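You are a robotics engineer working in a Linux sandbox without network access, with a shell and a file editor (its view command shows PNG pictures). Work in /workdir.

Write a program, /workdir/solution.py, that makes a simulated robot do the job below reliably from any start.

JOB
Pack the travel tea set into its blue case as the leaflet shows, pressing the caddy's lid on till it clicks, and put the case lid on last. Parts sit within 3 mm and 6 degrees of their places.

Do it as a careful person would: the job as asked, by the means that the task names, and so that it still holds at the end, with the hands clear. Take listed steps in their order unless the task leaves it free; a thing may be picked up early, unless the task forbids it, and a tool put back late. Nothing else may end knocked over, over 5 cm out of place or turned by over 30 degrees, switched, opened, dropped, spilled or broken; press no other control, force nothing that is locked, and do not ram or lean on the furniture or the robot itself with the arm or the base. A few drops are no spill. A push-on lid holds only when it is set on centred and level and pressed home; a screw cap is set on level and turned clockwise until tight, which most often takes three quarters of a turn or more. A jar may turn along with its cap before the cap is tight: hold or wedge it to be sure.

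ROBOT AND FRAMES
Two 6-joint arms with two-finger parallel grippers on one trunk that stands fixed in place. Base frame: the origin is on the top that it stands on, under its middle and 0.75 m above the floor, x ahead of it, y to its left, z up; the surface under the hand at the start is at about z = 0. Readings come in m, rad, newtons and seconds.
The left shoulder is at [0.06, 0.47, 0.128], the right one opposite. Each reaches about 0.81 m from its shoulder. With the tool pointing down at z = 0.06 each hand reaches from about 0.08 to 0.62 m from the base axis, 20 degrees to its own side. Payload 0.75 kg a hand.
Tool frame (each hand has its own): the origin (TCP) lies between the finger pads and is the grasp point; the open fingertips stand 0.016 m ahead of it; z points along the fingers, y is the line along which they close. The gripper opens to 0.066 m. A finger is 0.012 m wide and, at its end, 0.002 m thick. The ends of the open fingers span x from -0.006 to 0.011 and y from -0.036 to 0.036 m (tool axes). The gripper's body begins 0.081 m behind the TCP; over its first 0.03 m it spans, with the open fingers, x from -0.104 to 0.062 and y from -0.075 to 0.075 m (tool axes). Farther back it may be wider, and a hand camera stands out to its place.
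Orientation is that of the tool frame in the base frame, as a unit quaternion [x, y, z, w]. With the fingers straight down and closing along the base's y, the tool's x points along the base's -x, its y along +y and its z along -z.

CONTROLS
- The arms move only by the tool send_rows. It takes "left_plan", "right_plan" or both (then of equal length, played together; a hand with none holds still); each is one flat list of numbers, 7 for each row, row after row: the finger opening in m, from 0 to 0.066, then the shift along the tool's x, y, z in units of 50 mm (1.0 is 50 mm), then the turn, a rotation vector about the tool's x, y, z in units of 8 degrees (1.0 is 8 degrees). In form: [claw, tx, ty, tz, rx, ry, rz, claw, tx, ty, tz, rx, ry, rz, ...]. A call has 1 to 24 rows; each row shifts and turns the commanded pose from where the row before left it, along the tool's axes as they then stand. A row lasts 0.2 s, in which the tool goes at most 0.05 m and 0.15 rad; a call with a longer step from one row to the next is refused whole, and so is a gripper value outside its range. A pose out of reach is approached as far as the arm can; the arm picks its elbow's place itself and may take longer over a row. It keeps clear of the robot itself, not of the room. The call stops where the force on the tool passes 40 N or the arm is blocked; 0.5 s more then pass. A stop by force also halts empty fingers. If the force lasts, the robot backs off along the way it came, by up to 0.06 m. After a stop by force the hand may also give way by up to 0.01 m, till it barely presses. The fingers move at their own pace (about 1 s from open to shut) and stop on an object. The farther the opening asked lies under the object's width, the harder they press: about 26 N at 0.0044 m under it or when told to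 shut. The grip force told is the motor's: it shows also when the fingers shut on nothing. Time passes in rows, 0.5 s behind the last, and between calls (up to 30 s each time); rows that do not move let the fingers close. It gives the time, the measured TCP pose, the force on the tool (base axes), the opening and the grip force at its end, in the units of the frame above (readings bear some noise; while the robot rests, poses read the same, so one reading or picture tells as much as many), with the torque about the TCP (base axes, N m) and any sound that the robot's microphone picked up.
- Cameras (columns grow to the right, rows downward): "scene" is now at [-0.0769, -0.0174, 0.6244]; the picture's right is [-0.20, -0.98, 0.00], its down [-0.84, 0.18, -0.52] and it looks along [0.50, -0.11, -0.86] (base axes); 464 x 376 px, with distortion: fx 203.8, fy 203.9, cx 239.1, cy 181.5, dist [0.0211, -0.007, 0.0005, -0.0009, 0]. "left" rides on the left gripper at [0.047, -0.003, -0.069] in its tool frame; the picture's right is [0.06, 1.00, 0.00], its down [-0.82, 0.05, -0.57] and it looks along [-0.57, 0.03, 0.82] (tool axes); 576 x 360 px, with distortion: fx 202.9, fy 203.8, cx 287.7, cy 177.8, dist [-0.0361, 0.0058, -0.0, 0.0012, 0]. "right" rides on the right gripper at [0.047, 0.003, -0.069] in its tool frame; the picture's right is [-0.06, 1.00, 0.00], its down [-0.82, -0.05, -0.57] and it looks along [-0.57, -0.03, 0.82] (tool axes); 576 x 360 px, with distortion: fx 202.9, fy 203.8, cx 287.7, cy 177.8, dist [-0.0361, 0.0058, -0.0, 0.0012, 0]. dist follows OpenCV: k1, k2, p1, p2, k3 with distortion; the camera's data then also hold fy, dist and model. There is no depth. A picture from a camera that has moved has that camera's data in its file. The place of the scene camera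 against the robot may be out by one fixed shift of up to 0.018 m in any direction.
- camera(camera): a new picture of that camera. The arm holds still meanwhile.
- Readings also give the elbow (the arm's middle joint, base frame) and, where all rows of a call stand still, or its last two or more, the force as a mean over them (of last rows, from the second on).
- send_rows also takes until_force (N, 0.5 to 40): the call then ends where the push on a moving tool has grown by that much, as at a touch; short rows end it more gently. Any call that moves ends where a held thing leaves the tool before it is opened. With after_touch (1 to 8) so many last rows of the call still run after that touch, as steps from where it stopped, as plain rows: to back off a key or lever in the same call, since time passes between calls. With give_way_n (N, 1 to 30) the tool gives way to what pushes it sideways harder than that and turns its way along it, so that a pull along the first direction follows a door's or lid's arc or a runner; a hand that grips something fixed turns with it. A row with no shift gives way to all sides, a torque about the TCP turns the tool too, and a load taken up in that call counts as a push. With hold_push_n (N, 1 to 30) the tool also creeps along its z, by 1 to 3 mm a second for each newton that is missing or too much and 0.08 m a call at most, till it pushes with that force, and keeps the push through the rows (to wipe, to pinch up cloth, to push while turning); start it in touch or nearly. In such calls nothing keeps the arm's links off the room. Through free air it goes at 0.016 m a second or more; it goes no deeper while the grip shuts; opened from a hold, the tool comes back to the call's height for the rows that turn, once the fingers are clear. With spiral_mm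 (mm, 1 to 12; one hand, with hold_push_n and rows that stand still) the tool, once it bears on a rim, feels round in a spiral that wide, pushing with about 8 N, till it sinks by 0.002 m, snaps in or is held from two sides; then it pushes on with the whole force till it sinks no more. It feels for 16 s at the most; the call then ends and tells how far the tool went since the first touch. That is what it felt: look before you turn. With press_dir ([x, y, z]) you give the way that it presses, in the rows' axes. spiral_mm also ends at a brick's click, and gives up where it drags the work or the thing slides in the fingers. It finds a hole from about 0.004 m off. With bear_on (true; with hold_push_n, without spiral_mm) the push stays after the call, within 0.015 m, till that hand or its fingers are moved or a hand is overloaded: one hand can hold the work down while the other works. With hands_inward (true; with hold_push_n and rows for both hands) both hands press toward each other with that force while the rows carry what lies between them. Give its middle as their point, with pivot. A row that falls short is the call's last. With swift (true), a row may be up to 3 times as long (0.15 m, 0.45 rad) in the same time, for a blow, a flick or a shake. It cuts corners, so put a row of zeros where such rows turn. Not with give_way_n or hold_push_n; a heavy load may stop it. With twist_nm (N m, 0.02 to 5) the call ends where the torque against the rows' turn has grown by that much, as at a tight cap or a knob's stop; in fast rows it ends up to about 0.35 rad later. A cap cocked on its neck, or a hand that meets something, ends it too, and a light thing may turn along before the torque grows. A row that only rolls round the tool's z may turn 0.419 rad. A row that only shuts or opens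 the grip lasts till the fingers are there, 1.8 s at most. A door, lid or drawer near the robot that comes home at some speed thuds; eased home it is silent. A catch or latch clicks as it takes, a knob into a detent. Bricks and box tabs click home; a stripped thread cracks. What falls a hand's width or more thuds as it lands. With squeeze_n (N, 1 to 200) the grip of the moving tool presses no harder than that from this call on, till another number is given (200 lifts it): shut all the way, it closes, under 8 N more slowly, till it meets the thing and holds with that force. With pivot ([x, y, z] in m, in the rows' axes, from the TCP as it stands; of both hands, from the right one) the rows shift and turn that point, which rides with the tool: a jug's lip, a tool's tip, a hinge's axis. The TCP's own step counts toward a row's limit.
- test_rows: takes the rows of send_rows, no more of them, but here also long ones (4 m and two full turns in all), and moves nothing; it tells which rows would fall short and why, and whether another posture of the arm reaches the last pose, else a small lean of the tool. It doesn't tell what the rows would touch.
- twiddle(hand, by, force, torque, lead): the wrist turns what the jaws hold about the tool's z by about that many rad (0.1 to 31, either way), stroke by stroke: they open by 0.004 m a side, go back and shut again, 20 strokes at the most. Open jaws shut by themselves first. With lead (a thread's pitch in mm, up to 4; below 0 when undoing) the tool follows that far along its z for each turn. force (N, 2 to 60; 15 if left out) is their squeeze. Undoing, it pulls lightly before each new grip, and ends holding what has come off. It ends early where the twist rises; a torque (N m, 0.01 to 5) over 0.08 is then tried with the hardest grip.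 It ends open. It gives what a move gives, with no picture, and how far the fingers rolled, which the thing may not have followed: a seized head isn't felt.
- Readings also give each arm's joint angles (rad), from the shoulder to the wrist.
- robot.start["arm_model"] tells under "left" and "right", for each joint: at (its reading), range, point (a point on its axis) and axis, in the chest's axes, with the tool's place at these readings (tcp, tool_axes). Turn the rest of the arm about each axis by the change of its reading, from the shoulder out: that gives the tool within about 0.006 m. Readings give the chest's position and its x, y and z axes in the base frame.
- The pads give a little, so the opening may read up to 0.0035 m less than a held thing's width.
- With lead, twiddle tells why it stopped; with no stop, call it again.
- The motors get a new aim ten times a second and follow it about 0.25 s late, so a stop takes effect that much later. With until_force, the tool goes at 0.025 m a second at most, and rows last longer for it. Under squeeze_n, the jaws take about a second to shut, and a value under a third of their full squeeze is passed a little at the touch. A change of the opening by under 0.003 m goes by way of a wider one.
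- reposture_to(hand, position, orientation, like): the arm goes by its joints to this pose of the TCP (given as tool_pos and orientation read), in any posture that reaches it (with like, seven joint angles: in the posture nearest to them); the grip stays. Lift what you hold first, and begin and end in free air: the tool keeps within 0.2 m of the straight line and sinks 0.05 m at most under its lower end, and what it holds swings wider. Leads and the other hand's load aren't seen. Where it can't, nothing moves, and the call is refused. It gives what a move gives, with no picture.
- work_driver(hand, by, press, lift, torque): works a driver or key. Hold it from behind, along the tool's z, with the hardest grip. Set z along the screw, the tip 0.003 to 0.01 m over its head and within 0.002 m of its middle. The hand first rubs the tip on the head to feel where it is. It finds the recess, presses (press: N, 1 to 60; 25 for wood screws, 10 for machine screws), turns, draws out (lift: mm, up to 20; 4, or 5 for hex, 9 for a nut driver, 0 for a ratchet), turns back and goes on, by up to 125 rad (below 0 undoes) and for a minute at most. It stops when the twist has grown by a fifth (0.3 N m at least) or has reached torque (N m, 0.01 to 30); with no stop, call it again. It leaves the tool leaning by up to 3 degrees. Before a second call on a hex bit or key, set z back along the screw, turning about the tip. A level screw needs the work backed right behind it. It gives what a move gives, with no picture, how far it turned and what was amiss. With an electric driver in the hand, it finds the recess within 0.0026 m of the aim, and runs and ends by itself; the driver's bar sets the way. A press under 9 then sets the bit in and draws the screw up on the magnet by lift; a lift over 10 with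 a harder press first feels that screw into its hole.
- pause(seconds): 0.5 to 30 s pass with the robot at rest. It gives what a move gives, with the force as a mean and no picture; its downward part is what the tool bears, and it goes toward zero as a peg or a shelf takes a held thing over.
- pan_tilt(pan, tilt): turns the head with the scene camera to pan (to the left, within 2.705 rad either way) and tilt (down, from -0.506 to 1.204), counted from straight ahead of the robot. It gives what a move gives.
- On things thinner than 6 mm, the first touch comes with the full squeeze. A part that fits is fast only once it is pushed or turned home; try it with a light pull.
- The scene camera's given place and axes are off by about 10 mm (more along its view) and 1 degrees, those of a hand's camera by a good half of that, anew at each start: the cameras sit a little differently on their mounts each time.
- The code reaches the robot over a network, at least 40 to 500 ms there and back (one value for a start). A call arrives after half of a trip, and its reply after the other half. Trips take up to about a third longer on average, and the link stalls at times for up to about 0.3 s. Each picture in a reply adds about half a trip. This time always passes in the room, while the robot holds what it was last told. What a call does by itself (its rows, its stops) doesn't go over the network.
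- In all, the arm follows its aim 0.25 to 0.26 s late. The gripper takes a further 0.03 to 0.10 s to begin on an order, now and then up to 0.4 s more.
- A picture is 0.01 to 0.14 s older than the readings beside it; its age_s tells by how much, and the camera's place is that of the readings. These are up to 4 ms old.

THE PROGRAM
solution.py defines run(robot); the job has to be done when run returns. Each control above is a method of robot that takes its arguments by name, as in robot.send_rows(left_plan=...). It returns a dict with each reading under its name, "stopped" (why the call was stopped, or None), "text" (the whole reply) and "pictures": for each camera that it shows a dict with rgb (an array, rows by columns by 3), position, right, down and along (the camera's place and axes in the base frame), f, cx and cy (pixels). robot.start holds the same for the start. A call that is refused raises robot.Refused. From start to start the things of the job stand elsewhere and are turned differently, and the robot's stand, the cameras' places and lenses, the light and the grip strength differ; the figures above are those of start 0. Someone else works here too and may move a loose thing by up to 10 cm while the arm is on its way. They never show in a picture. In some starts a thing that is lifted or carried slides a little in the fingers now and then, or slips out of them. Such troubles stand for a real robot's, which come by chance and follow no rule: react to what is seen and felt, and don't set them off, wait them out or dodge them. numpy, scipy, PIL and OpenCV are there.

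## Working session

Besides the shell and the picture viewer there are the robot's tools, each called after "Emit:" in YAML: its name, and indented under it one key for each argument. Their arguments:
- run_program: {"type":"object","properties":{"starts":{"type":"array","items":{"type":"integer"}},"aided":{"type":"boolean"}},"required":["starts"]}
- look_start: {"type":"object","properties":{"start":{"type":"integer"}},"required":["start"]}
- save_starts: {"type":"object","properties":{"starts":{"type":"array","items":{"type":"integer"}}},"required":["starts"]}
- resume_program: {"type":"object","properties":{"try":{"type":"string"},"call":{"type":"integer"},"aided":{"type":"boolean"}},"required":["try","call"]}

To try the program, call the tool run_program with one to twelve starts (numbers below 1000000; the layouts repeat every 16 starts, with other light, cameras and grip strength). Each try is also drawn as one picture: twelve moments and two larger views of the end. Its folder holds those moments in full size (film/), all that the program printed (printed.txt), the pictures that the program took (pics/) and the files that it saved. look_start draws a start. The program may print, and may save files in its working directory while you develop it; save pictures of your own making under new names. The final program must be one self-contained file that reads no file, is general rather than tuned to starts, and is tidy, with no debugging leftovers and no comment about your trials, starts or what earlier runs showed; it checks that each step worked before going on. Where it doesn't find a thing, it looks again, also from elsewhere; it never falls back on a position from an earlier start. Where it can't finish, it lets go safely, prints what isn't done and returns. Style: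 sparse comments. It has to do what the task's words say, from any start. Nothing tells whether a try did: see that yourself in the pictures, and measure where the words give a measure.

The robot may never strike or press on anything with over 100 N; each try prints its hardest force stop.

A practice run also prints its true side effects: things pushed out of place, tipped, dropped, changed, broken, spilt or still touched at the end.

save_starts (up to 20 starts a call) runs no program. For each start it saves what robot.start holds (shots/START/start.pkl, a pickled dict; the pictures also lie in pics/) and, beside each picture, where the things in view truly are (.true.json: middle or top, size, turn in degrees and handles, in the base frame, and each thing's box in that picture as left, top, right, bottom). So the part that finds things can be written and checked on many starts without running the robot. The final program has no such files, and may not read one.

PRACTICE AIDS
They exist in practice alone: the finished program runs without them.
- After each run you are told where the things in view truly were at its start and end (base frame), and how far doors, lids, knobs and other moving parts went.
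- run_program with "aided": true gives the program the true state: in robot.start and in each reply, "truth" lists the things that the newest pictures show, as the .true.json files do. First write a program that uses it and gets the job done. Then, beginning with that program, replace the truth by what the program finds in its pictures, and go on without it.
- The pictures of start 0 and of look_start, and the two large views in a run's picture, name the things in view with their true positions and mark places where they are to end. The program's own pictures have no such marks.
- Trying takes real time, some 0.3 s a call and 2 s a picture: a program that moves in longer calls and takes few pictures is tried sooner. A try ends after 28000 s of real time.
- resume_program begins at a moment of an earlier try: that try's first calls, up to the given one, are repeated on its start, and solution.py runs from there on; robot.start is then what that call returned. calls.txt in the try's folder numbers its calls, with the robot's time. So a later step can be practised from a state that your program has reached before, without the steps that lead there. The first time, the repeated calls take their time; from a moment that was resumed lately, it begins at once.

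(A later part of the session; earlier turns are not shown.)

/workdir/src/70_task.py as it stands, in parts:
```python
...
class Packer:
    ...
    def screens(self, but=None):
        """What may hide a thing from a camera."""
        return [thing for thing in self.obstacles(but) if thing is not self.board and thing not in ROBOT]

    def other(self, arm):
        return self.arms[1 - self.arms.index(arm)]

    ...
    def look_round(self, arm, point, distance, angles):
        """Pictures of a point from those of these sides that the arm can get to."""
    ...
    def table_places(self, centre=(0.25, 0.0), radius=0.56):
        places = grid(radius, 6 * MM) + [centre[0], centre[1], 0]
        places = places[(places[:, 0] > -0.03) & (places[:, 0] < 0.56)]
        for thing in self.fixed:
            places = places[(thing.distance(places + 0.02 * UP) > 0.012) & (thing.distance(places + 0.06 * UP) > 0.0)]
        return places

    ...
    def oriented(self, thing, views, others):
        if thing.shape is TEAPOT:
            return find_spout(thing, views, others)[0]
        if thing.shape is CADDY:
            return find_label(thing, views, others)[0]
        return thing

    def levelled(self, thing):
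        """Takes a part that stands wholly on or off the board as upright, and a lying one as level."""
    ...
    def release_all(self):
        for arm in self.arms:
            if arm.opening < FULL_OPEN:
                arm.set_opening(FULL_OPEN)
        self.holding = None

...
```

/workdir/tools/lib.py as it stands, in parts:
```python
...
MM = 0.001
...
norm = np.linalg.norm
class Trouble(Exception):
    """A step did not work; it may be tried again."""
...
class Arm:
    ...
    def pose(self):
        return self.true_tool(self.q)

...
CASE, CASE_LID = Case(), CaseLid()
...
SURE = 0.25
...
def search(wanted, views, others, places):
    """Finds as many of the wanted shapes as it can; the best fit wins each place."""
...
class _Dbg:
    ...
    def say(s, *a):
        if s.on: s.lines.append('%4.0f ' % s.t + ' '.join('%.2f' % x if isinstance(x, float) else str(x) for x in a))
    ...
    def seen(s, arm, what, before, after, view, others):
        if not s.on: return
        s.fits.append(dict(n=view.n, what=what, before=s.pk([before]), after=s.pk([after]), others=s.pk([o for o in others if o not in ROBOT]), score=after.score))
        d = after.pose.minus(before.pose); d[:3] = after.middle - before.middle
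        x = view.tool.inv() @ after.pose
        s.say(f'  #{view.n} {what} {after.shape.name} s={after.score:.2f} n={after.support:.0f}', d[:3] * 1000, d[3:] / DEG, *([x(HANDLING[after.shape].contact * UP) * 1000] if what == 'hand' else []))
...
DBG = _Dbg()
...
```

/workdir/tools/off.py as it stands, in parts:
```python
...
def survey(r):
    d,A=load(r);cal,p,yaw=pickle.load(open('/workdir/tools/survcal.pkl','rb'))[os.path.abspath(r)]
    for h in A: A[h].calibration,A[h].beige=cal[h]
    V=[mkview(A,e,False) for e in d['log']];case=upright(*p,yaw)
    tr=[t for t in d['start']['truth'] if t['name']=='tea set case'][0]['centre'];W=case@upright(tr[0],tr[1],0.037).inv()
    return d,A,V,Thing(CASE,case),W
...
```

```bash
cd /workdir && cat src/45_search.py src/50_calib.py src/60_plan.py
```

```text
def grid(radius, step):
    g = np.arange(-int(radius / step), int(radius / step) + 1) * step
    offsets = np.stack(np.meshgrid(g, g, [0.0]), -1).reshape(-1, 3)
    return offsets[norm(offsets, axis=1) <= radius + 1e-9]


def colour_match(thing, views, others, offsets=np.zeros((1, 3))):
    total, count = np.zeros(len(offsets)), 0.0
    for view in views:
        for colour, spots in thing.shape.paint:
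            points = thing.pose(spots)
            points = points[in_sight(points, view, [thing, *others])]
            if len(points):
                total += sample(view.colours[colour], view.project(points + offsets[:, None])).sum(1) / len(spots)
                count += len(points) / len(spots)
    return total / (count + 0.05)


def edge_match(thing, views, others, offsets=np.zeros((1, 3)), lines=None):
    total, count = np.zeros(len(offsets)), 10
    for view in views:
        points, _, n = outline(thing, view, others, lines)
        if len(points):
            total += (sample(view.edge_map, view.project(points + offsets[:, None])) * doubled(n)).sum((1, 2))
            count += len(points)
    return total / count


def best_views(thing, views, others, count=4):
    """The views that show most of the thing from nearest."""
    points = thing.hull[::7]
    shares = [in_sight(points, view, others).mean() for view in views]
    ranked = sorted(zip(shares, views), key=lambda sv: -sv[0] ** 2 / norm(sv[1].pose.p - thing.middle))
    return [view for share, view in ranked[:count] if share > 0.25]


def resting(shape, spot, R, level):
    """The pose with this turn that has the part's top over the spot and its lowest point at that level."""
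    pose = Pose(-R @ (shape.middle if abs(R[2, 2]) < 0.5 else 2 * shape.middle), R)
    return pose.shifted([spot[0], spot[1], level - pose(shape.hull)[:, 2].min()])


def postures(shape, spot):
    """Ways to rest: upright on the table or the board, leaning on the board's edge, or fallen over."""
    if shape is CASE_LID:
        return [resting(shape, spot, rot_z(a), 6 * MM) for a in np.arange(0, 180, 6) * DEG]
    poses = [resting(shape, spot, np.eye(3), level) for level in (0, BOARD_TOP)]
    poses += [resting(shape, spot, rot(19 * DEG * way), 0) for way in RING[::5]]
    if shape.height > shape.radius * 1.5:
        poses += [resting(shape, spot, rot(np.pi / 2 * way), BOARD_TOP / 2) for way in RING[::2]]
    return poses


def likely_spots(shape, views, others, places, count):
    """The places where the shape's colours, and for round parts their rims, gather in the views."""
    colour, weight, weights = np.zeros(len(places)), np.full(len(places), 0.5), []
    for view in views:
        seen = in_sight(places + shape.height * UP, view, others) / (0.1 + norm(places - view.pose.p, axis=1)) ** 2 / 6
        values = [sample(view.colours[name], view.project(places[:, None] + spots[::2] + 5 * MM * UP)).mean(1) for name, spots in shape.paint]
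        colour, weight = colour + seen * (values[0] if shape is CASE_LID else np.max(values, 0)), weight + seen
        weights.append(seen)
    merit = colour / weight
    keep = np.flatnonzero(merit > 0.2)
    places, merit = places[keep], merit[keep]
    if shape is not CASE_LID and len(keep):
        rim, rims = shape.top[::2] + 5 * MM * UP, np.zeros(len(keep))
        for view, seen in zip(views, weights):
            uv = view.project(places[:, None] + rim)
            along = unit(np.roll(uv, 1, 1) - np.roll(uv, -1, 1))
            rims -= seen[keep] * (sample(cv2.GaussianBlur(view.edge_map, (0, 0), 1.2), uv) * doubled(along)).sum(2).mean(1)
        merit *= 0.03 + np.maximum(rims / weight[keep], 0)
    spots = []
    while len(spots) < count and merit.any():
        spots.append(places[merit.argmax()])
        merit[norm(places - spots[-1], axis=1) < 0.85 * shape.bound] = 0
    return spots


def judge(thing, views, others):
    """Sets the thing's score from its edges, its colours and how it rests."""
    low = thing.hull[:, 2].min()
    afloat = max(low - BOARD_TOP, -low, 0)
    thing.score *= np.sqrt(ramp(colour_match(thing, views, others)[0], 0.1, 0.75)) * ramp(afloat, 9 * MM, 3 * MM)
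    return thing


def identify(shape, spot, views, others):
    """The best fit of the shape about this spot."""
    poses = postures(shape, spot)
    views = best_views(Thing(shape, poses[0]), views, others)
    offsets = grid(0.05, 6 * MM) if shape is CASE_LID else grid(0.016, 2.5 * MM)
    ranked = []
    for pose in poses:
        thing = Thing(shape, pose)
        merit = edge_match(thing, views, others, offsets) + (3 if shape is CASE_LID else 0.4) * colour_match(thing, views, others, offsets)
        ranked.append((merit.max(), thing.at(pose.shifted(offsets[merit.argmax()]))))
    chosen = {max(ranked[:2], key=lambda entry: entry[0])[1], *(t for _, t in sorted(ranked, key=lambda entry: -entry[0])[:2])}
    reaches = (12, 9, 6, 4, 3, 2, 1.5) if shape is CASE_LID else (4, 3, 2, 2, 1.5, 1.5)
    return max((judge(fit(thing, views, others, RESTING, reaches), views, others) for thing in chosen), key=lambda t: t.score)


def spun(thing, angle):
    return thing.at(thing.pose @ upright(0, 0, 0, angle))


def find_spout(pot, views, others):
    views, turns = best_views(pot, views, others, 5), np.arange(0, 360, 5) * DEG
    merit = [edge_match(spun(pot, a), views, others, lines=TEAPOT.spout_edges)[0] for a in turns]
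    return fit(spun(pot, turns[np.argmax(merit)]), views, others, RESTING, (2, 1.5, 1.5)), max(merit)


def find_label(caddy, views, others):
    """Turns the caddy's x axis to its label. Also gives the range of turns that fit as well."""
    turns = np.arange(0, 360, 2) * DEG
    ways = np.stack([np.cos(turns), np.sin(turns), 0 * turns], -1)
    evidence, weight = np.zeros(len(turns)), np.full(len(turns), 0.3)
    for view in views:
        for height in (29 * MM, 41 * MM):
            points = caddy.pose(ways * CADDY.radius + height * UP)
            rays = view.pose.p - points
            facing = (unit(rays) * (ways @ caddy.pose.R.T)).sum(1)
            w = in_sight(points, view, others) * ramp(facing, 0.15, 0.6) * 0.3 / norm(rays, axis=1)
            evidence, weight = evidence + w * (1 - 2 * sample(view.colours["red"], view.project(points))), weight + w
    merit = np.where(np.abs(wrap(turns[:, None] - turns)) < 57 * DEG, 1, -1) @ (evidence / weight)
    good = turns[merit > merit.max() - 4]
    best = np.angle(np.exp(1j * good).sum())
    return spun(caddy, best), 2 * np.abs(wrap(good - best)).max()


def search(wanted, views, others, places):
    """Finds as many of the wanted shapes as it can; the best fit wins each place."""
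    wanted, candidates, found = list(wanted), [], []
    for shape in dict.fromkeys(wanted):
        rivals = sum(other.paint[0][0] == shape.paint[0][0] for other in wanted)
        candidates += [identify(shape, spot, views, others) for spot in likely_spots(shape, views, others, places, 2 * rivals + 3)]
    DBG.cands = candidates #dbg
    for thing in sorted(candidates, key=lambda t: -t.score):
        free = all(other.distance(thing.hull).min() > -3 * MM and norm(other.middle - thing.middle) > 0.035
                   for other in [*found, *others])
        if thing.shape in wanted and thing.score > SURE and free:
            wanted.remove(thing.shape)
            found.append(thing)
    return found


def find_slab(shape, guess, views, others):
    """Slides and turns a board or the leaflet over the table till its border matches."""
    views, offsets, best = best_views(Thing(shape, guess), views, others, 8), grid(0.13, 8 * MM), (-1, None)
    for yaw in np.arange(-12, 13, 4) * DEG:
        thing = Thing(shape, Pose(guess.p, rot_z(yaw) @ guess.R))
        merit = colour_match(thing, views, others, offsets)
        if merit.max() > best[0]:
            best = merit.max(), thing.at(thing.pose.shifted(offsets[merit.argmax()]))
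    return fit(best[1], views, others, (0.01, 0.01, 0.001, 0.003, 0.003, 0.05), (7, 5, 4, 3, 2, 1.5))


# ---------------------------------------------------------------- calibration

CASE_TOP = 0.037


def spot_case(view, centre, radius, yaws):
    """Coarse search for the six dark pockets."""
    light = cv2.GaussianBlur(np.log(view.rgb[..., :2].mean(2).astype(np.float32) + 8), (0, 0), 1.5)
    probes = np.array([np.vstack([circle(0.3 * r, -0.01, x, y)[::10, :3], circle(r + 6 * MM, 0, x, y)[::5, :3]])
                       for x, y, r in Case.POCKETS])
    offsets, best = grid(radius, 6 * MM), (-np.inf, None)
    for yaw in yaws:
        pose = upright(centre[0], centre[1], CASE_TOP, yaw)
        uv = view.project(pose(probes) + offsets[:, None, None])
        seen, values = view.shows(uv), sample(light, uv)
        contrast = np.clip(np.sort(values[..., 4:], -1)[..., 2] - values[..., :4].mean(-1), -0.7, 0.9)
        scores = np.where(seen[..., :4].all(-1) & (seen[..., 4:].sum(-1) > 5), contrast, 0.2).sum(1)
        if scores.max() > best[0]:
            best = scores.max(), pose.shifted(offsets[scores.argmax()])
    return best[1]


def sight_case(view, guess):
    case = fit(Thing(CASE, guess), [view], spread=(0.02, 0.02, 0.02, 0.07, 0.07, 0.1), reaches=(10, 8, 6, 4, 3, 2, 1.5, 1.5), play=0.01)
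    return case if case.score > 0.42 and case.support > 90 else None


def calibrate(sightings):
    """Fits the arms' hidden errors, and the case's place, to (view, case as seen in it) pairs."""
    arms = list({view.arm: None for view, _ in sightings})
    measured = []
    for view, case in sightings:
        lever = np.eye(6)
        lever[:3, 3:] = np.cross(np.eye(3), case.pose.p - view.pose.p).T
        noise = case.covariance + lever * np.repeat([0.35 * MM, 0.0016], 3) ** 2 @ lever.T
        measured.append((view, case.pose, np.linalg.inv(np.linalg.cholesky(noise))))

    def residuals(x):
        case = upright(x[0], x[1], CASE_TOP, x[2])
        fitted = dict(zip(arms, x[3:].reshape(-1, 18) * CALIBRATION_SPREAD))
        out = [x[3:]]
        for view, seen, whiten in measured:
            c = fitted[view.arm]
            camera = view.arm.true_tool(view.q, c) @ view.arm.true_mount(c)
            out.append(whiten @ (view.pose @ camera.inv() @ case).minus(seen))
        return np.concatenate(out)

    first = sightings[0][1].pose
    x = np.r_[first.p[:2], first.yaw, np.concatenate([arm.calibration / CALIBRATION_SPREAD for arm in arms])]
    x = least_squares(residuals, x, x_scale="jac", max_nfev=10).x
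    x = least_squares(residuals, x, x_scale="jac", loss="cauchy", f_scale=3, max_nfev=20).x
    DBG.res = residuals(x)[len(x) - 3:].reshape(-1, 6) #dbg
    for arm, c in zip(arms, x[3:].reshape(-1, 18)):
        arm.calibration = c * CALIBRATION_SPREAD
        tops = [(view, case, case.pose(CASE.paint[1][1])) for view, case in sightings if view.arm is arm]
        arm.beige = np.median(np.vstack([sample(view.tints, view.project(top))[in_sight(top, view, [])] for view, _, top in tops]), 0)
    return upright(x[0], x[1], CASE_TOP, x[2])


# ---------------------------------------------------------------- planning

Handling = namedtuple("Handling", "contact tips width entry")
# height at which the pads touch, height of the fingertips, width there, and how deep the part goes into its place
HANDLING = {shape: Handling(*np.array(measures) * MM) for shape, measures in {
    TEAPOT: (37, 28, 57, 19), STRAINER: (43, 38, 51, 36), TEAPOT_LID: (23, 14.5, 15.6, 7), CUP: (38, 26, 45, 19),
    CADDY: (44, 33, 45, 19), CADDY_LID: (8, 2.5, 46, 12), CASE_LID: (113, 101, 12, 11)}.items()}
Plan = namedtuple("Plan", "cost arm grip goal direct")
YAWS = np.arange(0, 360, 15) * DEG
HOVER = 12 * MM
BODY = np.array([(x, y, -h) for x in (-20, 20) for y in np.linspace(-75, 75, 9) for h in (78, 102)]
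                + [(x, y, -h) for x in (40, 62) for y in (-22, 0, 22) for h in (72, 105)]
                + [(x, y, -h) for x in (-45, -70, -95, -118) for y in (-25, 0, 25) for h in (95, 145)]
                + [(x, y, -h) for x, y, _ in 35 * RING[::5] for h in (130, 170, 210, 240)]) * MM
ROBOT = [Thing(Post(*post), Pose()) for post in (
    ((0, 0, 0), (0, 0, 0.05), 0.04), ((0, 0, 0), (-0.04, 0, 0.6), 0.022),
    ((0.06, 0.47, -0.05), (0.06, 0.47, 0.08), 0.085), ((0.06, -0.47, -0.05), (0.06, -0.47, 0.08), 0.085))]


def hand_points(opening):
    sections = [[np.interp(h, FINGER[:, 0], FINGER[:, k]) for k in range(3)] for h in np.array([-17, -11, -4, 4, 14, 25, 38, 52, 66]) * MM]
    fingers = [(PAD + x * w, side * (opening / 2 + y), -h) for h, w, t in sections for side in (-1, 1) for x in (-1, 0, 1) for y in (0, t)]
    return np.vstack([fingers, BODY])


def gaps(points, obstacles, within=0.03):
    """Distances from the points to the table and to each obstacle that comes near."""
    out = [points[:, 2].min()]
    for thing in pieces(obstacles):
        near = points[norm(points - thing.middle, axis=1) < thing.shape.bound + within]
        if len(near):
            out.append(thing.distance(near).min())
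    return np.array(out)


def wide_opening(shape):
    return min(FULL_OPEN, HANDLING[shape].width + (16 * MM if HANDLING[shape].width > 0.03 else 24 * MM))


def slack_opening(shape):
    return min(FULL_OPEN, HANDLING[shape].width + 8 * MM)


def grip_pose(shape, yaw, pitch):
    """The tool's pose in the part's frame."""
    contact, tips = HANDLING[shape][:2]
    overlap = np.clip((contact - tips - 5.5 * MM * abs(np.sin(pitch))) / np.cos(pitch), 4 * MM, 14 * MM)
    return tool_pose(contact * UP, yaw, pitch) @ Pose((-PAD, 0, overlap - TIP))


def way_in(pose):
    return pose.axis if pose.tilt < 40 * DEG else UP


def pitches(part):
    if part.pose.tilt > 40 * DEG:
        return np.array([-60, -50, -40, 40, 50, 60]) * DEG
    return np.array([-16, -8, 0, 8, 16] if part.shape is CADDY_LID else [-27, -18, -9, 0, 9, 18, 27]) * DEG


def grip_costs(arm, part, tilts, opening, rise, obstacles, landmarks=None):
    """How awkward it is to have the hand on the part there, for each pitch and yaw of the grip."""
    costs = np.full((len(tilts), len(YAWS)), np.inf)
    points, way, mount = hand_points(opening), way_in(part.pose), arm.true_mount()
    obstacles = [o for o in pieces(obstacles) if o.distance(part.middle) < 0.25]
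    for (i, pitch), (j, yaw) in product(enumerate(tilts), enumerate(YAWS)):
        if part.shape is CASE_LID and abs(np.cos(yaw)) > 0.01 or part.shape is TEAPOT and abs(np.cos(yaw)) < 0.6:
            continue
        tool = part.pose @ grip_pose(part.shape, yaw, pitch)
        top = tool.shifted(rise * way)
        if abs(tool.R[2, 1]) > 0.5 or not (arm.reaches(tool, 6 * MM) and arm.reaches(top, 3 * MM)):
            continue
        clear = gaps(np.vstack([tool(points) + step * way for step in (0, 0.012, 0.03)]), obstacles)
        if clear.min() < 0.5 * MM:
            continue
        q = arm.joints_for(tool)
        costs[i, j] = (6 * ramp(clear, 12 * MM, 0) ** 2).sum() + (pitch / (20 * DEG)) ** 2 + (lean(-tool.axis) ** 2).sum() * 3
        costs[i, j] += ramp(arm.stretch(top), 0.56, REACH) ** 2 + 2 * ramp(abs(q[5]), 2.2, 3.0) ** 2
        if landmarks is not None:
            x, y, z = (top @ mount).inv()(landmarks).T
            costs[i, j] += 2 * ramp(np.mean((y > -0.85 * z) & (y < -0.15 * z) & (np.abs(x) < 1.3 * z)), 0.35, 0.05)
    return costs


def best_carry(pick, place, turns):
    """The cheapest grip for a carry: cost, pitch index, yaw index, and the turn in yaw steps added at the goal."""
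    total = np.array([pick + np.roll(place, -turn, axis=1) for turn in turns])
    k, i, j = np.unravel_index(total.argmin(), total.shape)
    return total[k, i, j], i, j, turns[k]


def route(arm, target, obstacles, load=None):
    """Way points up, across and down to the target, as low as is clear."""
    start, points = arm.pose, hand_points(max(arm.opening, arm.width))
    if load:
        points = np.vstack([points, load.hull])
    for height in np.arange(0.06 if load else 0.11, 0.36, 0.012):
        a, b = (pose.raised(max(height - pose.p[2], 0)) for pose in (start, target))
        path = [arm.eased(pose) for pose in [a, *arm.line(a, b, 0.02)]]
        if all(gaps(pose(points), obstacles).min() > 0.016 for pose in path):
            return [a, b, target]
    raise Trouble(f"the {arm.name} arm finds no clear way")


def vantage(arm, point, distance, yaw, pitch=0.0, roll=0.0):
    """The tool pose that shows the point above the fingers in the hand's picture."""
    camera = tool_pose(np.zeros(3), yaw, pitch, roll) @ arm.true_mount()
    return tool_pose(point - camera(distance * unit(np.array([0, -0.4, 1]))), yaw, pitch, roll)
```

```bash
cd /workdir && cat src/70_task.py; ls src tools; cat tools/dbg0.py tools/show.py tools/build.py
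```

```text
# ---------------------------------------------------------------- the job

# x, y, z, yaw and pitch of the tool for pictures that cover each arm's side of the table
SURVEY = {"right": [(0.32, -0.09, 0.24, 50, -5), (0.17, -0.08, 0.27, 10, -15), (0.28, -0.36, 0.3, 0, -15), (0.35, -0.23, 0.29, 80, -15)],
          "left": [(0.36, 0.33, 0.27, 0, -15), (0.17, 0.27, 0.27, -10, -15), (0.13, 0.08, 0.27, -80, -15), (0.31, 0.14, 0.25, -45, -10)]}
SMALL_PARTS = [TEAPOT, STRAINER, TEAPOT_LID, CUP, CUP, CUP, CUP, CADDY, CADDY_LID]
STEADY = (2 * MM, 2 * MM, 2 * MM, 0.012, 0.012, 0.02)


def pocket(index, yaw=0.0):
    return upright(*Case.POCKETS[index, :2], Case.FLOOR, yaw)


class Packer:
    def __init__(self, robot):
        self.robot = robot
        self.arms = [Arm(robot, "right"), Arm(robot, "left")]
        self.case = None
        self.board = None
        self.fixed = list(ROBOT)
        self.loose = []
        self.packed = []
        self.views = []
        self.holding = None

    def obstacles(self, but=None):
        return [thing for thing in [self.case, self.board, *self.fixed, *self.loose] if thing and thing is not but]

    def screens(self, but=None):
        """What may hide a thing from a camera."""
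        return [thing for thing in self.obstacles(but) if thing is not self.board and thing not in ROBOT]

    def other(self, arm):
        return self.arms[1 - self.arms.index(arm)]

    # ---- moving and looking

    def travel(self, arm, target):
        load = self.holding[1] if self.holding and self.holding[0] is arm else None
        for _ in range(3):
            if arm.move(*route(arm, target, self.obstacles(), load)):
                return
            if arm.reply["stopped"]:
                break
        raise Trouble(f"the {arm.name} arm was held up on its way")

    def park(self, arm):
        target = tool_pose((0.22, -0.4 * arm.side, 0.28), 0.4 * arm.side)
        if norm(arm.pose.p - target.p) > 0.03:
            self.travel(arm, target)

    def look_from(self, arm, pose):
        self.park(self.other(arm))
        self.travel(arm, pose)
        return arm.look()

    def look_round(self, arm, point, distance, angles):
        """Pictures of a point from those of these sides that the arm can get to."""
        views = []
        for yaw, pitch, roll in np.array(angles) * DEG:
            pose = arm.eased(vantage(arm, point, distance, yaw * arm.side, pitch, roll * arm.side))
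            if arm.reaches(pose, -MM) and gaps(pose(hand_points(FULL_OPEN)), self.obstacles()).min() > 0.025:
                views.append(self.look_from(arm, pose))
        return views

    def survey(self, arm, shift=0.0):
        return [self.look_from(arm, tool_pose((x - shift, y, z + shift), yaw * DEG + 12 * shift * arm.side, pitch * DEG))
                for x, y, z, yaw, pitch in SURVEY[arm.name]]

    def table_places(self, centre=(0.25, 0.0), radius=0.56):
        places = grid(radius, 6 * MM) + [centre[0], centre[1], 0]
        places = places[(places[:, 0] > -0.03) & (places[:, 0] < 0.56)]
        for thing in self.fixed:
            places = places[(thing.distance(places + 0.02 * UP) > 0.012) & (thing.distance(places + 0.06 * UP) > 0.0)]
        return places

    # ---- getting to know the table

    def first_sight_of_case(self, views):
        for view in views:
            coarse = spot_case(view, view.pose.p, 0.25, np.arange(-40, 41, 8) * DEG)
            case = sight_case(view, spot_case(view, coarse.p, 0.02, coarse.yaw + np.arange(-6, 7, 3) * DEG))
            if case:
                return case.pose
        return None

    def calibrate(self, guess):
        """Calibrates on all pictures so far, first from rough sightings, then from close ones."""
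        for rough in (True, False):
            sightings = []
            for view in self.views:
                view.place()
                near = spot_case(view, guess.p, 0.05, guess.yaw + np.arange(-8, 9, 4) * DEG) if rough else guess
                sightings.append((view, sight_case(view, near)))
            sightings = [(view, case) for view, case in sightings if case]
            if not sightings:
                raise Trouble("the case is not to be seen")
            guess = calibrate(sightings)
        for view in self.views:
            view.place()
        self.case = Thing(Group([Thing(CASE, Pose())]), guess)
        DBG.say('calibrated', len(sightings), np.abs(DBG.res).max()) #dbg

    def explore(self):
        for arm in self.arms:
            guess = self.case and self.case.pose
            for shift in (0.0, 0.04):
                views = self.survey(arm, shift)
                self.views += views
                guess = guess or self.first_sight_of_case(views)
                if guess:
                    break
            else:
                raise Trouble("the case is not to be seen")
            self.calibrate(guess)
            self.loose = search([CASE_LID], self.views, [self.case], self.table_places()[::5])
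            self.views += self.look_round(arm, self.case.pose.p, 0.21, [(55, 5, 0), (130, 0, -15), (-20, 10, 15)])
        self.calibrate(self.case.pose)
        x, y, _ = self.case.pose.p
        self.board = find_slab(BOARD, upright(x, y, BOARD_TOP), self.views, self.screens())
        self.fixed.append(find_slab(LEAFLET, Pose((x + 0.2, y, 0.138), rot_y(-60 * DEG)), self.views, self.screens()))
        self.loose += search(SMALL_PARTS, self.views, self.screens(), self.table_places())
        self.loose = [self.levelled(self.oriented(thing, self.views, self.screens(thing))) for thing in self.loose]
        DBG.say('found', *[f'{t.shape.name}:{t.score:.2f}' for t in self.loose]) #dbg
        DBG.world(self) #dbg

    def oriented(self, thing, views, others):
        if thing.shape is TEAPOT:
            return find_spout(thing, views, others)[0]
        if thing.shape is CADDY:
            return find_label(thing, views, others)[0]
        return thing

    def levelled(self, thing):
        """Takes a part that stands wholly on or off the board as upright, and a lying one as level."""
        base = thing.pose(RING * 0.018)
        on_board = self.board.distance(base * [1, 1, 0] + (BOARD_TOP - 2 * MM) * UP) < 0
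        flat = on_board.all() or not on_board.any()
        if thing.shape is not CASE_LID and thing.pose.tilt < (10 if flat else 4) * DEG:
            centre = thing.shape.height * UP
            return thing.at(upright(*(thing.pose(centre) - centre), thing.pose.yaw))
        if abs(thing.pose.tilt - np.pi / 2) < 30 * DEG and thing.shape in (CUP, STRAINER):
            return spun(thing, np.arctan2(thing.pose.R[2, 1], thing.pose.R[2, 0]))
        return thing

    def hunt(self, shape, near):
        """Looks for a part that isn't where it was thought to be: first about that place, then all over."""
        arm = min(self.arms, key=lambda a: norm(a.shoulder - near))
        self.release_all()
        views = self.look_round(arm, near * [1, 1, 0], 0.3, [(20, -10, 0), (100, -10, 0), (-50, -10, 0)])
        for attempt in range(3):
            places = self.table_places(near, 0.16) if attempt == 0 else self.table_places()
            found = search([shape], views, self.screens(), places[::5] if shape is CASE_LID else places)
            if found:
                self.loose.append(self.levelled(self.oriented(found[0], views, self.screens())))
                return
            if attempt < 2:
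                views += self.survey(self.other(arm), 0.04 * attempt) + self.survey(arm, 0.04 * attempt)
        raise Trouble(f"the {shape.name} is not to be found")

    # ---- choosing how to carry

    def pick_costs(self, arm, part, tilts):
        return grip_costs(arm, part, tilts, wide_opening(part.shape), 0.03, self.obstacles(part))

    def place_costs(self, arm, part, goal, tilts):
        rise = HANDLING[part.shape].entry + HOVER + (0.065 if part.shape is CASE_LID else 0)
        landmarks = None if part.shape is CASE_LID else self.case.pose(CASE.lines[::9, :3])
        return grip_costs(arm, part.at(goal), tilts, slack_opening(part.shape), rise, self.obstacles(part), landmarks)

    def free_spots(self, part, count):
        """Clear places on the board, near the middle between the arms."""
        spots = self.board.pose(grid(0.35, 0.015))
        spots = spots[(np.abs(self.board.pose.inv()(spots)[:, :2]) < BOARD.half - 0.035).all(1)]
        room = np.min([o.distance(spots + h * UP) for o in self.screens(part) for h in (0.008, 0.025, 0.05)], 0)
        merit = np.minimum(room, 0.07) - 0.3 * np.maximum(np.max([norm(spots - a.shoulder, axis=1) for a in self.arms], 0) - 0.54, 0)
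        merit[room < part.shape.radius + 8 * MM] = -np.inf
        chosen = []
        while len(chosen) < count and np.isfinite(merit.max()):
            chosen.append(upright(*spots[merit.argmax()]))
            merit[norm(spots - chosen[-1].p, axis=1) < 0.05] = -np.inf
        return chosen

    def plan(self, part, slot):
        """The best carry to the slot, or to a free spot from which the next grip gets there."""
        shape, goal, every = part.shape, self.case.pose @ slot, list(range(len(YAWS)))
        turns = {TEAPOT: [0], CADDY: [0], CASE_LID: [0, len(YAWS) // 2]}.get(shape, every)
        tilts, level = pitches(part), pitches(part.at(goal))
        pick = {arm: self.pick_costs(arm, part, tilts) for arm in self.arms}
        place = {arm: self.place_costs(arm, part, goal, level) for arm in self.arms}

        def option(arm, carry, where, extra, direct):
            cost, i, j, turn = carry
            return Plan(cost + extra, arm, grip_pose(shape, YAWS[j], tilts[i]), where @ upright(0, 0, 0, YAWS[turn]), direct)

        plans = [option(arm, best_carry(pick[arm], place[arm], turns), slot, 0, True) for arm in self.arms if part.pose.tilt < 40 * DEG]
        if shape is not CASE_LID and min([p.cost for p in plans], default=np.inf) > RELAY_COST + 3:
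            for spot in self.free_spots(part, 3):
                drop = {arm: self.place_costs(arm, part, spot, tilts) for arm in self.arms}
                again = {arm: grip_costs(arm, part.at(spot), level, wide_opening(shape), 0.03, self.obstacles(part)) for arm in self.arms}
                for turn in every:
                    onward = min(best_carry(np.roll(again[a], -turn, axis=1), place[a], turns)[0] for a in self.arms)
                    plans += [option(arm, best_carry(pick[arm], drop[arm], [turn]), self.case.pose.inv() @ spot, onward + RELAY_COST, False)
                              for arm in self.arms]
        best = min(plans, key=lambda p: p.cost, default=None)
        if best is None or not np.isfinite(best.cost):
            raise Trouble(f"neither hand can get the {shape.name} to its place")
        return best

    def choose_cup(self, slots):
        """The cup for the first of these slots, so that the others are served well too."""
        cups = [thing for thing in self.loose if thing.shape is CUP]
        level, every = pitches(Thing(CUP, Pose())), list(range(len(YAWS)))
        picks = [[self.pick_costs(arm, cup, level) for arm in self.arms] for cup in cups]
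        places = [[self.place_costs(arm, cups[0], self.case.pose @ slot, level) for arm in self.arms] for slot in slots[:len(cups)]]
        cost = np.array([[min(RELAY_COST + 6, *(best_carry(a, b, every)[0] for a, b in zip(pick, place))) for pick in picks] for place in places])
        order = min(permutations(range(len(cups)), len(cost)), key=lambda o: cost[range(len(cost)), o] @ 0.9 ** np.arange(len(cost)))
        return cups[order[0]]

    # ---- picking up

    def look_at_part(self, arm, part, views):
        """Measures the part anew from above. If it has moved, that is noted and the carry is planned again."""
        views.append(arm.look())
        others = self.screens(part)
        seen = judge(fit(part, views, others, (4 * MM, 4 * MM, 3 * MM, 0.1, 0.1, 0.1), (6, 4, 3, 2, 1.5, 1.5)), views[-1:], others)
        DBG.seen(arm, 'look', part, seen, views[-1], others) #dbg
        if seen.score < SURE + 0.05 or norm(seen.middle - part.middle) > 8 * MM:
            self.loose.remove(part)
            self.last_place = part.middle
            raise Trouble(f"the {part.shape.name} is not where it was")
        part.pose = self.levelled(seen).pose

    def descend(self, arm, target, limit=6.0, step=4 * MM):
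        """Goes gently to the target; gives by how much a touch kept the tool from it."""
        way, left = unit(target.p - arm.pose.p), np.inf
        for _ in range(5):
            arrived = arm.move(target, step=step, until_force=limit)
            before, left = left, (target.p - arm.pose.p) @ way
            DBG.say('   down', arrived, arm.reply['stopped'], arm.pose.minus(target)[:3] * 1000, arm.force) #dbg
            if arrived or before - left < 1.0 * MM:
                break
        return left

    def pick(self, arm, part, grip):
        shape, views = part.shape, []
        self.park(self.other(arm))
        arm.opening = FULL_OPEN
        self.travel(arm, (part.pose @ grip).shifted(0.075 * way_in(part.pose)))
        self.look_at_part(arm, part, views)
        clear = shape.height - HANDLING[shape].tips + 0.012
        arm.move((part.pose @ grip).shifted(clear * way_in(part.pose)), step=0.015)
        self.look_at_part(arm, part, views)
        target, way = part.pose @ grip, way_in(part.pose)
        arm.opening = wide_opening(shape)
        arm.settle(target.shifted((clear - 6 * MM) * way), 1.5 * MM)
        if self.descend(arm, target) > 5 * MM:
            raise Trouble(f"the fingers met something on the way to the {shape.name}")
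        arm.settle(target, 1.2 * MM, 3)
        DBG.say('  grasp error', arm.pose.minus(target)[:3] * 1000) #dbg
        arm.set_opening(0)
        DBG.say('  width', arm.width * 1000, arm.reply[arm.name + '_grip_force']) #dbg
        if abs(arm.width - HANDLING[shape].width + 1.5 * MM) > 5 * MM:
            raise Trouble(f"the fingers did not close on the {shape.name}")
        load = part.at(arm.pose.inv() @ part.pose)
        load.pose.p[1] -= load.pose(HANDLING[shape].contact * UP)[1]
        self.loose.remove(part)
        self.holding, self.last_place = (arm, load), part.middle
        arm.move(arm.pose.raised(0.02), step=6 * MM)
        self.check_load(arm.look())

    def check_load(self, view):
        """Measures how the part sits in the fingers."""
        arm, load = self.holding
        held = load.at(view.tool @ load.pose)
        seen = fit(held, [view], (), (3 * MM, 3 * MM, 3 * MM, 0.08, 0.08, 0.08), (12, 8, 5, 3, 2, 1.5, 1.5), play=0.01)
        DBG.seen(arm, 'hand', held, seen, view, ()) #dbg
        if abs(arm.width - HANDLING[load.shape].width + 1.5 * MM) > 5 * MM:
            raise Trouble(f"the {load.shape.name} slipped out of the fingers")
        load.pose = view.tool.inv() @ seen.pose
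        return seen

    # ---- setting down

    def sight_goal(self, view, goal, others):
        """The goal's pose as this picture has it."""
        seen = fit(self.case, [view], others + self.screens(self.case), STEADY, (5, 3, 2, 1.5, 1.5), play=0.01)
        DBG.seen(view.arm, 'case', self.case, seen, view, others) #dbg
        return seen.pose @ goal

    def set_down(self, goal, direct):
        arm, load = self.holding
        entry = HANDLING[load.shape].entry if direct else 0.0
        self.travel(arm, (self.case.pose @ goal).raised(entry + HOVER) @ load.pose.inv())
        for attempt in range(4):
            for gap in (4 * MM, 2.5 * MM):
                view = arm.look()
                target = self.sight_goal(view, goal, [self.check_load(view)]) @ load.pose.inv()
                arm.settle(target.raised(entry + gap), 0.7 * MM)
                DBG.say('  hover error', arm.pose.minus(target.raised(entry + gap))[:3] * 1000) #dbg
            left = self.descend(arm, target.raised(-3 * MM), step=3 * MM) - 3 * MM
            DBG.say('  left', left * 1000) #dbg
            DBG.tag = 'down'; arm.look() #dbg
            if left < 3 * MM:
                break
            arm.move(target.raised(entry + HOVER), step=5 * MM)
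        else:
            raise Trouble(f"the {load.shape.name} does not go in")
        if load.shape is CADDY_LID and direct: #dbg
            DBG.say(arm.hold_still(12, hold_push_n=25)['text'][:300], arm.pose.minus(target)[:3] * 1000) #dbg
        part = load.at(arm.pose @ load.pose)
        arm.set_opening(slack_opening(load.shape))
        self.holding = None
        arm.move(arm.pose.raised(load.shape.height - HANDLING[load.shape].tips + 0.012), step=6 * MM)
        arm.opening = FULL_OPEN
        arm.move(arm.pose.raised(0.025))
        return part

    def inspect(self, arm, part, slot):
        """Looks at the part just set down. Tells whether it sits in the slot."""
        view, others = arm.look(), self.screens()
        seen = fit(part, [view], others, (3 * MM, 3 * MM, 3 * MM, 0.06, 0.06, 0.06), (8, 5, 3, 2, 1.5, 1.5), play=0.01)
        DBG.seen(arm, 'set', part, seen, view, others) #dbg
        local = self.sight_goal(view, Pose(), [seen]).inv() @ seen.pose
        error = local.minus(slot)
        DBG.say('  seated', error[:3] * 1000, error[3:] / DEG) #dbg
        if norm(error[:3]) < 3 * MM and local.tilt < 5 * DEG:
            self.packed.append(part.at(upright(*local.p[:2], slot.p[2], local.yaw)))
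            self.case = Thing(Group([Thing(CASE, Pose()), *self.packed]), self.case.pose)
            return True
        self.loose.append(self.levelled(part.at(self.case.pose @ local)))
        return False

    def release_all(self):
        for arm in self.arms:
            if arm.opening < FULL_OPEN:
                arm.set_opening(FULL_OPEN)
        self.holding = None

    def pack(self, shape, slots):
        """Brings one part of this shape into the first of the slots."""
        self.last_place = self.case.pose.p
        for _ in range(4):
            try:
                if not any(thing.shape is shape for thing in self.loose):
                    self.hunt(shape, self.last_place)
                part = self.choose_cup(slots) if shape is CUP else next(t for t in self.loose if t.shape is shape)
                plan = self.plan(part, slots[0])
                DBG.plan(self, part, plan) #dbg
                self.pick(plan.arm, part, plan.grip)
                if self.inspect(plan.arm, self.set_down(plan.goal, plan.direct), slots[0]):
                    return True
            except Trouble as trouble:
                print(trouble)
                return False #dbg
        return False

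    def on_top_of(self, shape, height):
        return next(part for part in self.packed if part.shape is shape).pose.raised(height)


RELAY_COST = 5.0


def run(robot):
    packer = Packer(robot)
    cups = [pocket(k) for k in (2, 3, 4, 5)]
    steps = [(TEAPOT, lambda: [pocket(0, -np.pi / 2)]),
             (STRAINER, lambda: [packer.on_top_of(TEAPOT, 20 * MM)]),
             (TEAPOT_LID, lambda: [packer.on_top_of(STRAINER, 40 * MM)]),
             *[(CUP, lambda k=k: cups[k:]) for k in range(4)],
             (CADDY, lambda: [pocket(1, np.pi)]),
             (CADDY_LID, lambda: [packer.on_top_of(CADDY, 50.5 * MM)])]
    packer.explore()
    for shape, slots in steps:
        if not packer.pack(shape, slots()):
            break
src:
10_geom.py
20_arm.py
30_shapes.py
40_vision.py
45_search.py
50_calib.py
60_plan.py
70_task.py

tools:
anmot.py
anmot2.py
anmot3.py
anmot4.py
bacase.py
base0.py
build.py
cal0.py
cam.py
caseg.npy
cover.py
dbg0.py
errfit.py
errmodel.py
kin.py
lib.py
mont.py
off.py
show.py
surv.py
survcal.pkl
survcal.py
tplan.py
tsearch.py


import pickle, time, traceback
np.set_printoptions(suppress=True, linewidth=200, precision=1, floatmode='fixed')
class _Dbg:
    def __init__(s): s.log = []; s.tag = ''; s.truth = None; s.calls = []; s.on = True; s.fits = []; s.lines = []; s.t = 0; s.worlds = []
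    def view(s, v, pic):
        if not s.on: return
        v.n = len(s.log)
        s.log.append(dict(h=v.arm.name, tag=s.tag, pic={**pic, 'rgb': None, 'png': cv2.imencode('.png', np.asarray(pic['rgb']))[1]}, cal=v.arm.calibration.copy(), beige=v.arm.beige, width=v.arm.width, truth=s.truth, t=v.arm.reply['t']))
    def sent(s, arm, rows, opt):
        s.t = arm.reply['t']
        s.calls.append(dict(h=arm.name, n=len(rows), opt=opt, q=arm.q, p=arm.pose.p, F=arm.force, w=arm.width, t=arm.reply['t'], tag=s.tag, stopped=arm.reply['stopped'], text=arm.reply['text']))
        if arm.reply.get('truth'): s.truth = arm.reply['truth']
    def say(s, *a):
        if s.on: s.lines.append('%4.0f ' % s.t + ' '.join('%.2f' % x if isinstance(x, float) else str(x) for x in a))
    def pk(s, t): return [(o.shape.name, o.pose.p, o.pose.R) for o in pieces(t)]
    def seen(s, arm, what, before, after, view, others):
        if not s.on: return
        s.fits.append(dict(n=view.n, what=what, before=s.pk([before]), after=s.pk([after]), others=s.pk([o for o in others if o not in ROBOT]), score=after.score))
        d = after.pose.minus(before.pose); d[:3] = after.middle - before.middle
        x = view.tool.inv() @ after.pose
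        s.say(f'  #{view.n} {what} {after.shape.name} s={after.score:.2f} n={after.support:.0f}', d[:3] * 1000, d[3:] / DEG, *([x(HANDLING[after.shape].contact * UP) * 1000] if what == 'hand' else []))
    def plan(s, pk, part, plan):
        t = part.pose @ plan.grip; g = pk.case.pose @ plan.goal @ plan.grip
        yaw = lambda T: round(np.degrees(np.arctan2(-T.R[1, 0], -T.R[0, 0])))
        s.say(f'PLAN {part.shape.name} at', part.pose.p * 1000, f'tilt {part.pose.tilt / DEG:.0f} {plan.arm.name} cost {plan.cost:.1f} pitch {np.degrees(np.arcsin(plan.grip.R[2, 0])):.0f} yaw {yaw(t)}->{yaw(g)}', 'direct' if plan.direct else 'RELAY')
    def world(s, pk): s.worlds.append(s.pk([o for o in pk.obstacles() if o not in ROBOT]))
    def save(s, robot):
        open('debug.txt', 'w').write('\n'.join(s.lines) + '\n')
        pickle.dump(dict(log=s.log, start=dict(robot.start), calls=s.calls, fits=s.fits, worlds=s.worlds), open('log.pkl', 'wb'))
DBG = _Dbg()
_print = print
def print(*a):
    DBG.say('PRINT', *a); _print(*a)
_run = run
def run(robot):
    t0 = time.time()
    try: _run(robot)
    except Exception: print(traceback.format_exc()[-700:])
    print('real %.0f s, cpu %.0f s, %d pictures, %d calls, t=%.0f' % (time.time() - t0, time.process_time(), len(DBG.log), len(DBG.calls), DBG.t))
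    DBG.save(robot)
# show.py run n1 n2 ... [crop]: overlays of logged fits
import sys;sys.path.insert(0,'/workdir/tools')
from off import *
SH={s.name:s for s in [CUP,TEAPOT,STRAINER,TEAPOT_LID,CADDY,CADDY_LID,CASE,CASE_LID,BOARD,LEAFLET]}
def th(L): return [Thing(SH[n],Pose(p,R)) for n,p,R in L]
if __name__=='__main__':
    r=glob.glob('/workdir/runs/*'+sys.argv[1])[-1];d,A=load(r);ims=[];lab=[]
    full='full' in sys.argv
    for n in [int(a) for a in sys.argv[2:] if a.isdigit()]:
        v=mkview(A,d['log'][n]);F=[f for f in d['fits'] if f['n']==n]
        v.rgb=np.clip(v.rgb*(115/np.percentile(v.rgb[:200],70)),0,255).astype(np.uint8)
        T=[t for f in F for t in th(f['after'])]
        im=draw(v,T,scale=2)
        ims.append(cv2.resize(im,(576,360),interpolation=cv2.INTER_AREA) if full else im[:520,296:856]);lab.append('#%d '%n+' '.join('%s %.2f'%(f['what'],f['score']) for f in F))
    sheet(ims,min(3,len(ims)),labels=lab)
import sys,glob
# build.py final | dev [extra.py] | lib
mode=sys.argv[1]
s=''.join(open(f).read() for f in sorted(glob.glob('/workdir/src/*.py')))
if mode=='final':
    s=''.join(l for l in s.splitlines(True) if '#dbg' not in l)
else:
    s+=open('/workdir/tools/dbg0.py').read()
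    for f in sys.argv[2:]: s+='\n\n'+open(f).read()
open('/workdir/tools/lib.py' if mode=='lib' else '/workdir/solution.py','w').write(s)
```

View /workdir/v/a.png

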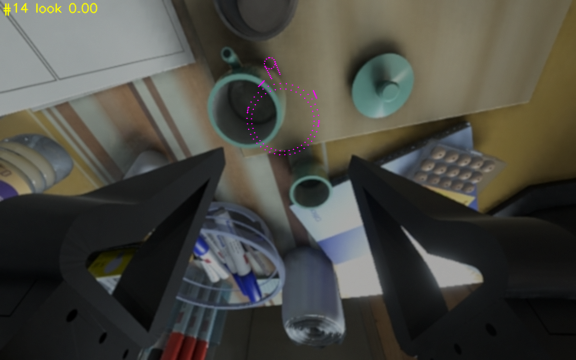

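```bash
cd /workdir && python3 - <<'E'
import re
p='src/70_task.py';s=open(p).read()
old=s[s.index("        if seen.score < SURE + 0.05 or norm(seen.middle - part.middle) > 8 * MM:"):s.index("        part.pose = self.levelled(seen).pose")]
new='''        if seen.score < SURE + 0.05 or norm(seen.middle - part.middle) > 8 * MM:
            self.loose.remove(part)
            self.last_place = part.middle
            self.rediscover(part.shape, views[-1:], self.table_places(part.middle, 0.13))
            raise Trouble(f"the {part.shape.name} is not where it was")
'''
s=s.replace(old,new)
old=s[s.index("    def hunt(self, shape, near):"):s.index("    # ---- choosing how to carry")]
new='''    def rediscover(self, shape, views, places):
        found = search([shape], views, self.screens(), places[::5] if shape is CASE_LID else places)
        self.loose += [self.levelled(self.oriented(thing, views, self.screens())) for thing in found]
        DBG.say('  rediscover', shape.name, [(t.pose.p * 1000, round(t.score, 2)) for t in found]) #dbg
        return bool(found)

    def hunt(self, shape, near):
        """Looks for a part that isn't where it was thought to be: first about that place, then all over."""
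        arm = min(self.arms, key=lambda a: norm(a.shoulder - near))
        self.release_all()
        views = self.look_round(arm, near * [1, 1, 0], 0.3, [(20, -10, 0), (100, -10, 0), (-50, -10, 0)])
        for attempt in range(3):
            if self.rediscover(shape, views, self.table_places(near, 0.16) if attempt == 0 else self.table_places()):
                return
            if attempt < 2:
                views += self.survey(self.other(arm), 0.04 * attempt) + self.survey(arm, 0.04 * attempt)
        raise Trouble(f"the {shape.name} is not to be found")

'''
s=s.replace(old,new)
s=s.replace("                return False #dbg\n","                if 'not where' not in str(trouble): return False #dbg\n")
open(p,'w').write(s)
E
python3 tools/build.py dev; cat tools/off.py
```

```text
# offline helpers
import sys,pickle,glob,os,time,subprocess
sys.path.insert(0,'/workdir/tools')
subprocess.run(['python3','/workdir/tools/build.py','lib'])
from lib import *
import builtins;print=builtins.print
import lib
DBG.on=False
class RB: pass
NAMES={'green tea cup':CUP,'green travel teapot':TEAPOT,'steel tea strainer':STRAINER,'green teapot lid':TEAPOT_LID,'red tea caddy':CADDY,'gold caddy lid':CADDY_LID,'blue case lid':CASE_LID,'tea set case':CASE}
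def load(run):
    d=pickle.load(open(run+'/log.pkl','rb'));rb=RB();rb.start=d['start']
    A={h:Arm(rb,h) for h in('left','right')}
    return d,A
def mkview(A,e,cal=True):
    a=A[e['h']];a.width=e['width']
    if cal: a.calibration=e['cal'];a.beige=e.get('beige',a.beige)
    if e['pic']['rgb'] is None: e['pic']['rgb']=cv2.imdecode(e['pic']['png'],1)
    v=a.view_of(e['pic']);v.tag=e['tag'];return v
def draw(view,things,others=(),scale=3,crop=None,col=(255,0,255)):
    im=cv2.resize(view.rgb,None,fx=scale,fy=scale,interpolation=cv2.INTER_CUBIC)
    allp=[]
    for t in things:
        P,uv,n=outline(t,view,[o for o in list(things)+list(others) if o is not t]);allp.append(uv)
        for u in uv: cv2.circle(im,tuple(np.round(((u+.5)*scale-.5)*4).astype(int)),3,col,-1,cv2.LINE_AA,2)
    if crop:
        uv=np.vstack(allp)
        if len(uv)==0: return np.zeros((crop,crop,3),np.uint8)
        c=(uv.min(0)+uv.max(0))/2*scale;s=int(np.ptp(uv,axis=0).max()*scale*1.3)+20
        im=cv2.resize(cv2.getRectSubPix(im,(s,s),tuple(map(float,c))),(crop,crop),interpolation=cv2.INTER_AREA)
    return im
def sheet(ims,cols,out='v/a.png',labels=None):
    ims=[np.ascontiguousarray(i) for i in ims]
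    if labels:
        for i,l in zip(ims,labels): cv2.putText(i,l,(2,12),0,0.42,(255,255,0),1,cv2.LINE_AA)
    while len(ims)%cols: ims.append(ims[0]*0)
    cv2.imwrite('/workdir/'+out,np.vstack([np.hstack(ims[i:i+cols]) for i in range(0,len(ims),cols)])[...,::-1])
SURV=[r for r in sorted(glob.glob('/workdir/runs/00[89]_*')) if os.path.exists(r+'/log.pkl')]
def survey(r):
    d,A=load(r);cal,p,yaw=pickle.load(open('/workdir/tools/survcal.pkl','rb'))[os.path.abspath(r)]
    for h in A: A[h].calibration,A[h].beige=cal[h]
    V=[mkview(A,e,False) for e in d['log']];case=upright(*p,yaw)
    tr=[t for t in d['start']['truth'] if t['name']=='tea set case'][0]['centre'];W=case@upright(tr[0],tr[1],0.037).inv()
    return d,A,V,Thing(CASE,case),W
def truths(T,W,upright_only=False):
    out=[]
    for t in T:
        s=NAMES.get(t['name'])
        if s is None or s is CASE or (upright_only and t['tilt']>1): continue
        yaw=t['yaw']*DEG+(np.pi/2 if s is CASE_LID else 0);p=np.array(t['centre'],float)
        if s is TEAPOT: p=p-0.0065*rot_z(yaw)[:,0]
        p[2]=t['foot_top_z'][0] if t['tilt']<2 else p[2]-s.height/2
        o=Thing(s,W@upright(*p,yaw));o.tilt=t['tilt'];out.append(o)
    return out
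```

Emit:
run_program:
  starts: [0]
  aided: true

```text
start 0: the program ran to its end; ended at 477 s after 348 calls; force stops 0; side effects: none; picture: runs/011_start0/film.png
truly, at the start (base frame, m): green tea cup middle [0.225, 0.119, 0.029], turned -165.0 degrees; green tea cup middle [0.095, 0.165, 0.02], turned 20.0 degrees; green tea cup middle [0.162, 0.027, 0.029], turned 161.0 degrees; green tea cup middle [0.378, 0.29, 0.02], turned 39.0 degrees; green travel teapot middle [0.385, 0.198, 0.037], turned -90.0 degrees; steel tea strainer middle [0.385, 0.125, 0.033], turned -90.0 degrees; green teapot lid middle [0.3, 0.205, 0.023], turned -90.0 degrees; red tea caddy middle [0.413, -0.193, 0.04], turned 172.0 degrees; blue case lid middle [0.255, -0.351, 0.069], turned 149.0 degrees; gold caddy lid middle [0.212, -0.078, 0.017], turned -132.0 degrees; tea set case middle [0.35, -0.04, 0.023], turned -90.0 degrees; tea set work board middle [0.3, -0.07, 0.005], turned -90.0 degrees; wooden bead middle [0.243, 0.28, 0.021], turned 10.0 degrees; wooden bead middle [0.251, 0.293, 0.021], turned 135.0 degrees; wooden bead middle [0.229, 0.287, 0.021], turned -14.0 degrees; tea set leaflet middle [0.552, -0.06, 0.133], turned -90.0 degrees
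truly, at the end (base frame, m): green tea cup middle [0.311, -0.043, 0.037], turned -165.0 degrees; green tea cup middle [0.31, -0.109, 0.037], turned 168.0 degrees; green tea cup middle [0.384, -0.045, 0.037], turned -95.0 degrees; green tea cup middle [0.311, 0.027, 0.037], turned 40.0 degrees; green travel teapot middle [0.385, 0.031, 0.045], turned 41.0 degrees; steel tea strainer middle [0.382, 0.026, 0.061], turned 173.0 degrees; green teapot lid middle [0.381, 0.026, 0.091], turned -75.0 degrees; red tea caddy middle [0.383, -0.109, 0.048], turned -98.0 degrees; blue case lid middle [0.255, -0.351, 0.069], turned 149.0 degrees; gold caddy lid middle [0.212, -0.078, 0.017], turned -132.0 degrees; tea set case middle [0.348, -0.039, 0.023], turned -90.0 degrees; tea set work board middle [0.3, -0.07, 0.005], turned -90.0 degrees; tea set leaflet middle [0.552, -0.06, 0.133], turned -90.0 degrees; case lid middle [0.234, 0.331, 0.029], turned to -0.0 degrees (shut 0.0, open 170.0); bead case middle [0.234, 0.332, 0.021], turned -117.0 degrees; upper notebook cover middle [0.286, 0.364, 0.014], turned to -0.0 degrees (shut 0.0, open 178.0)
truly, parts that move: case lid turns from 0 (shut) to 170 (open) degrees: -0 at the start, -0 to -0 on the way, -0 at the end; upper notebook cover turns from 0 (shut) to 178 (open) degrees: -0 at the start, -0 to -0 on the way, -0 at the end; lower notebook cover turns from 0 (shut) to 178 (open) degrees: -0 at the start, -0 to -0 on the way, -0 at the end; binder clip lever turns from 0 (shut) to 38 (open) degrees: -0 at the start, -0 to -0 on the way, -0 at the end
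the cup is not where it was
the cup is not where it was
real 802 s, cpu 63 s, 99 pictures, 249 calls, t=477
```

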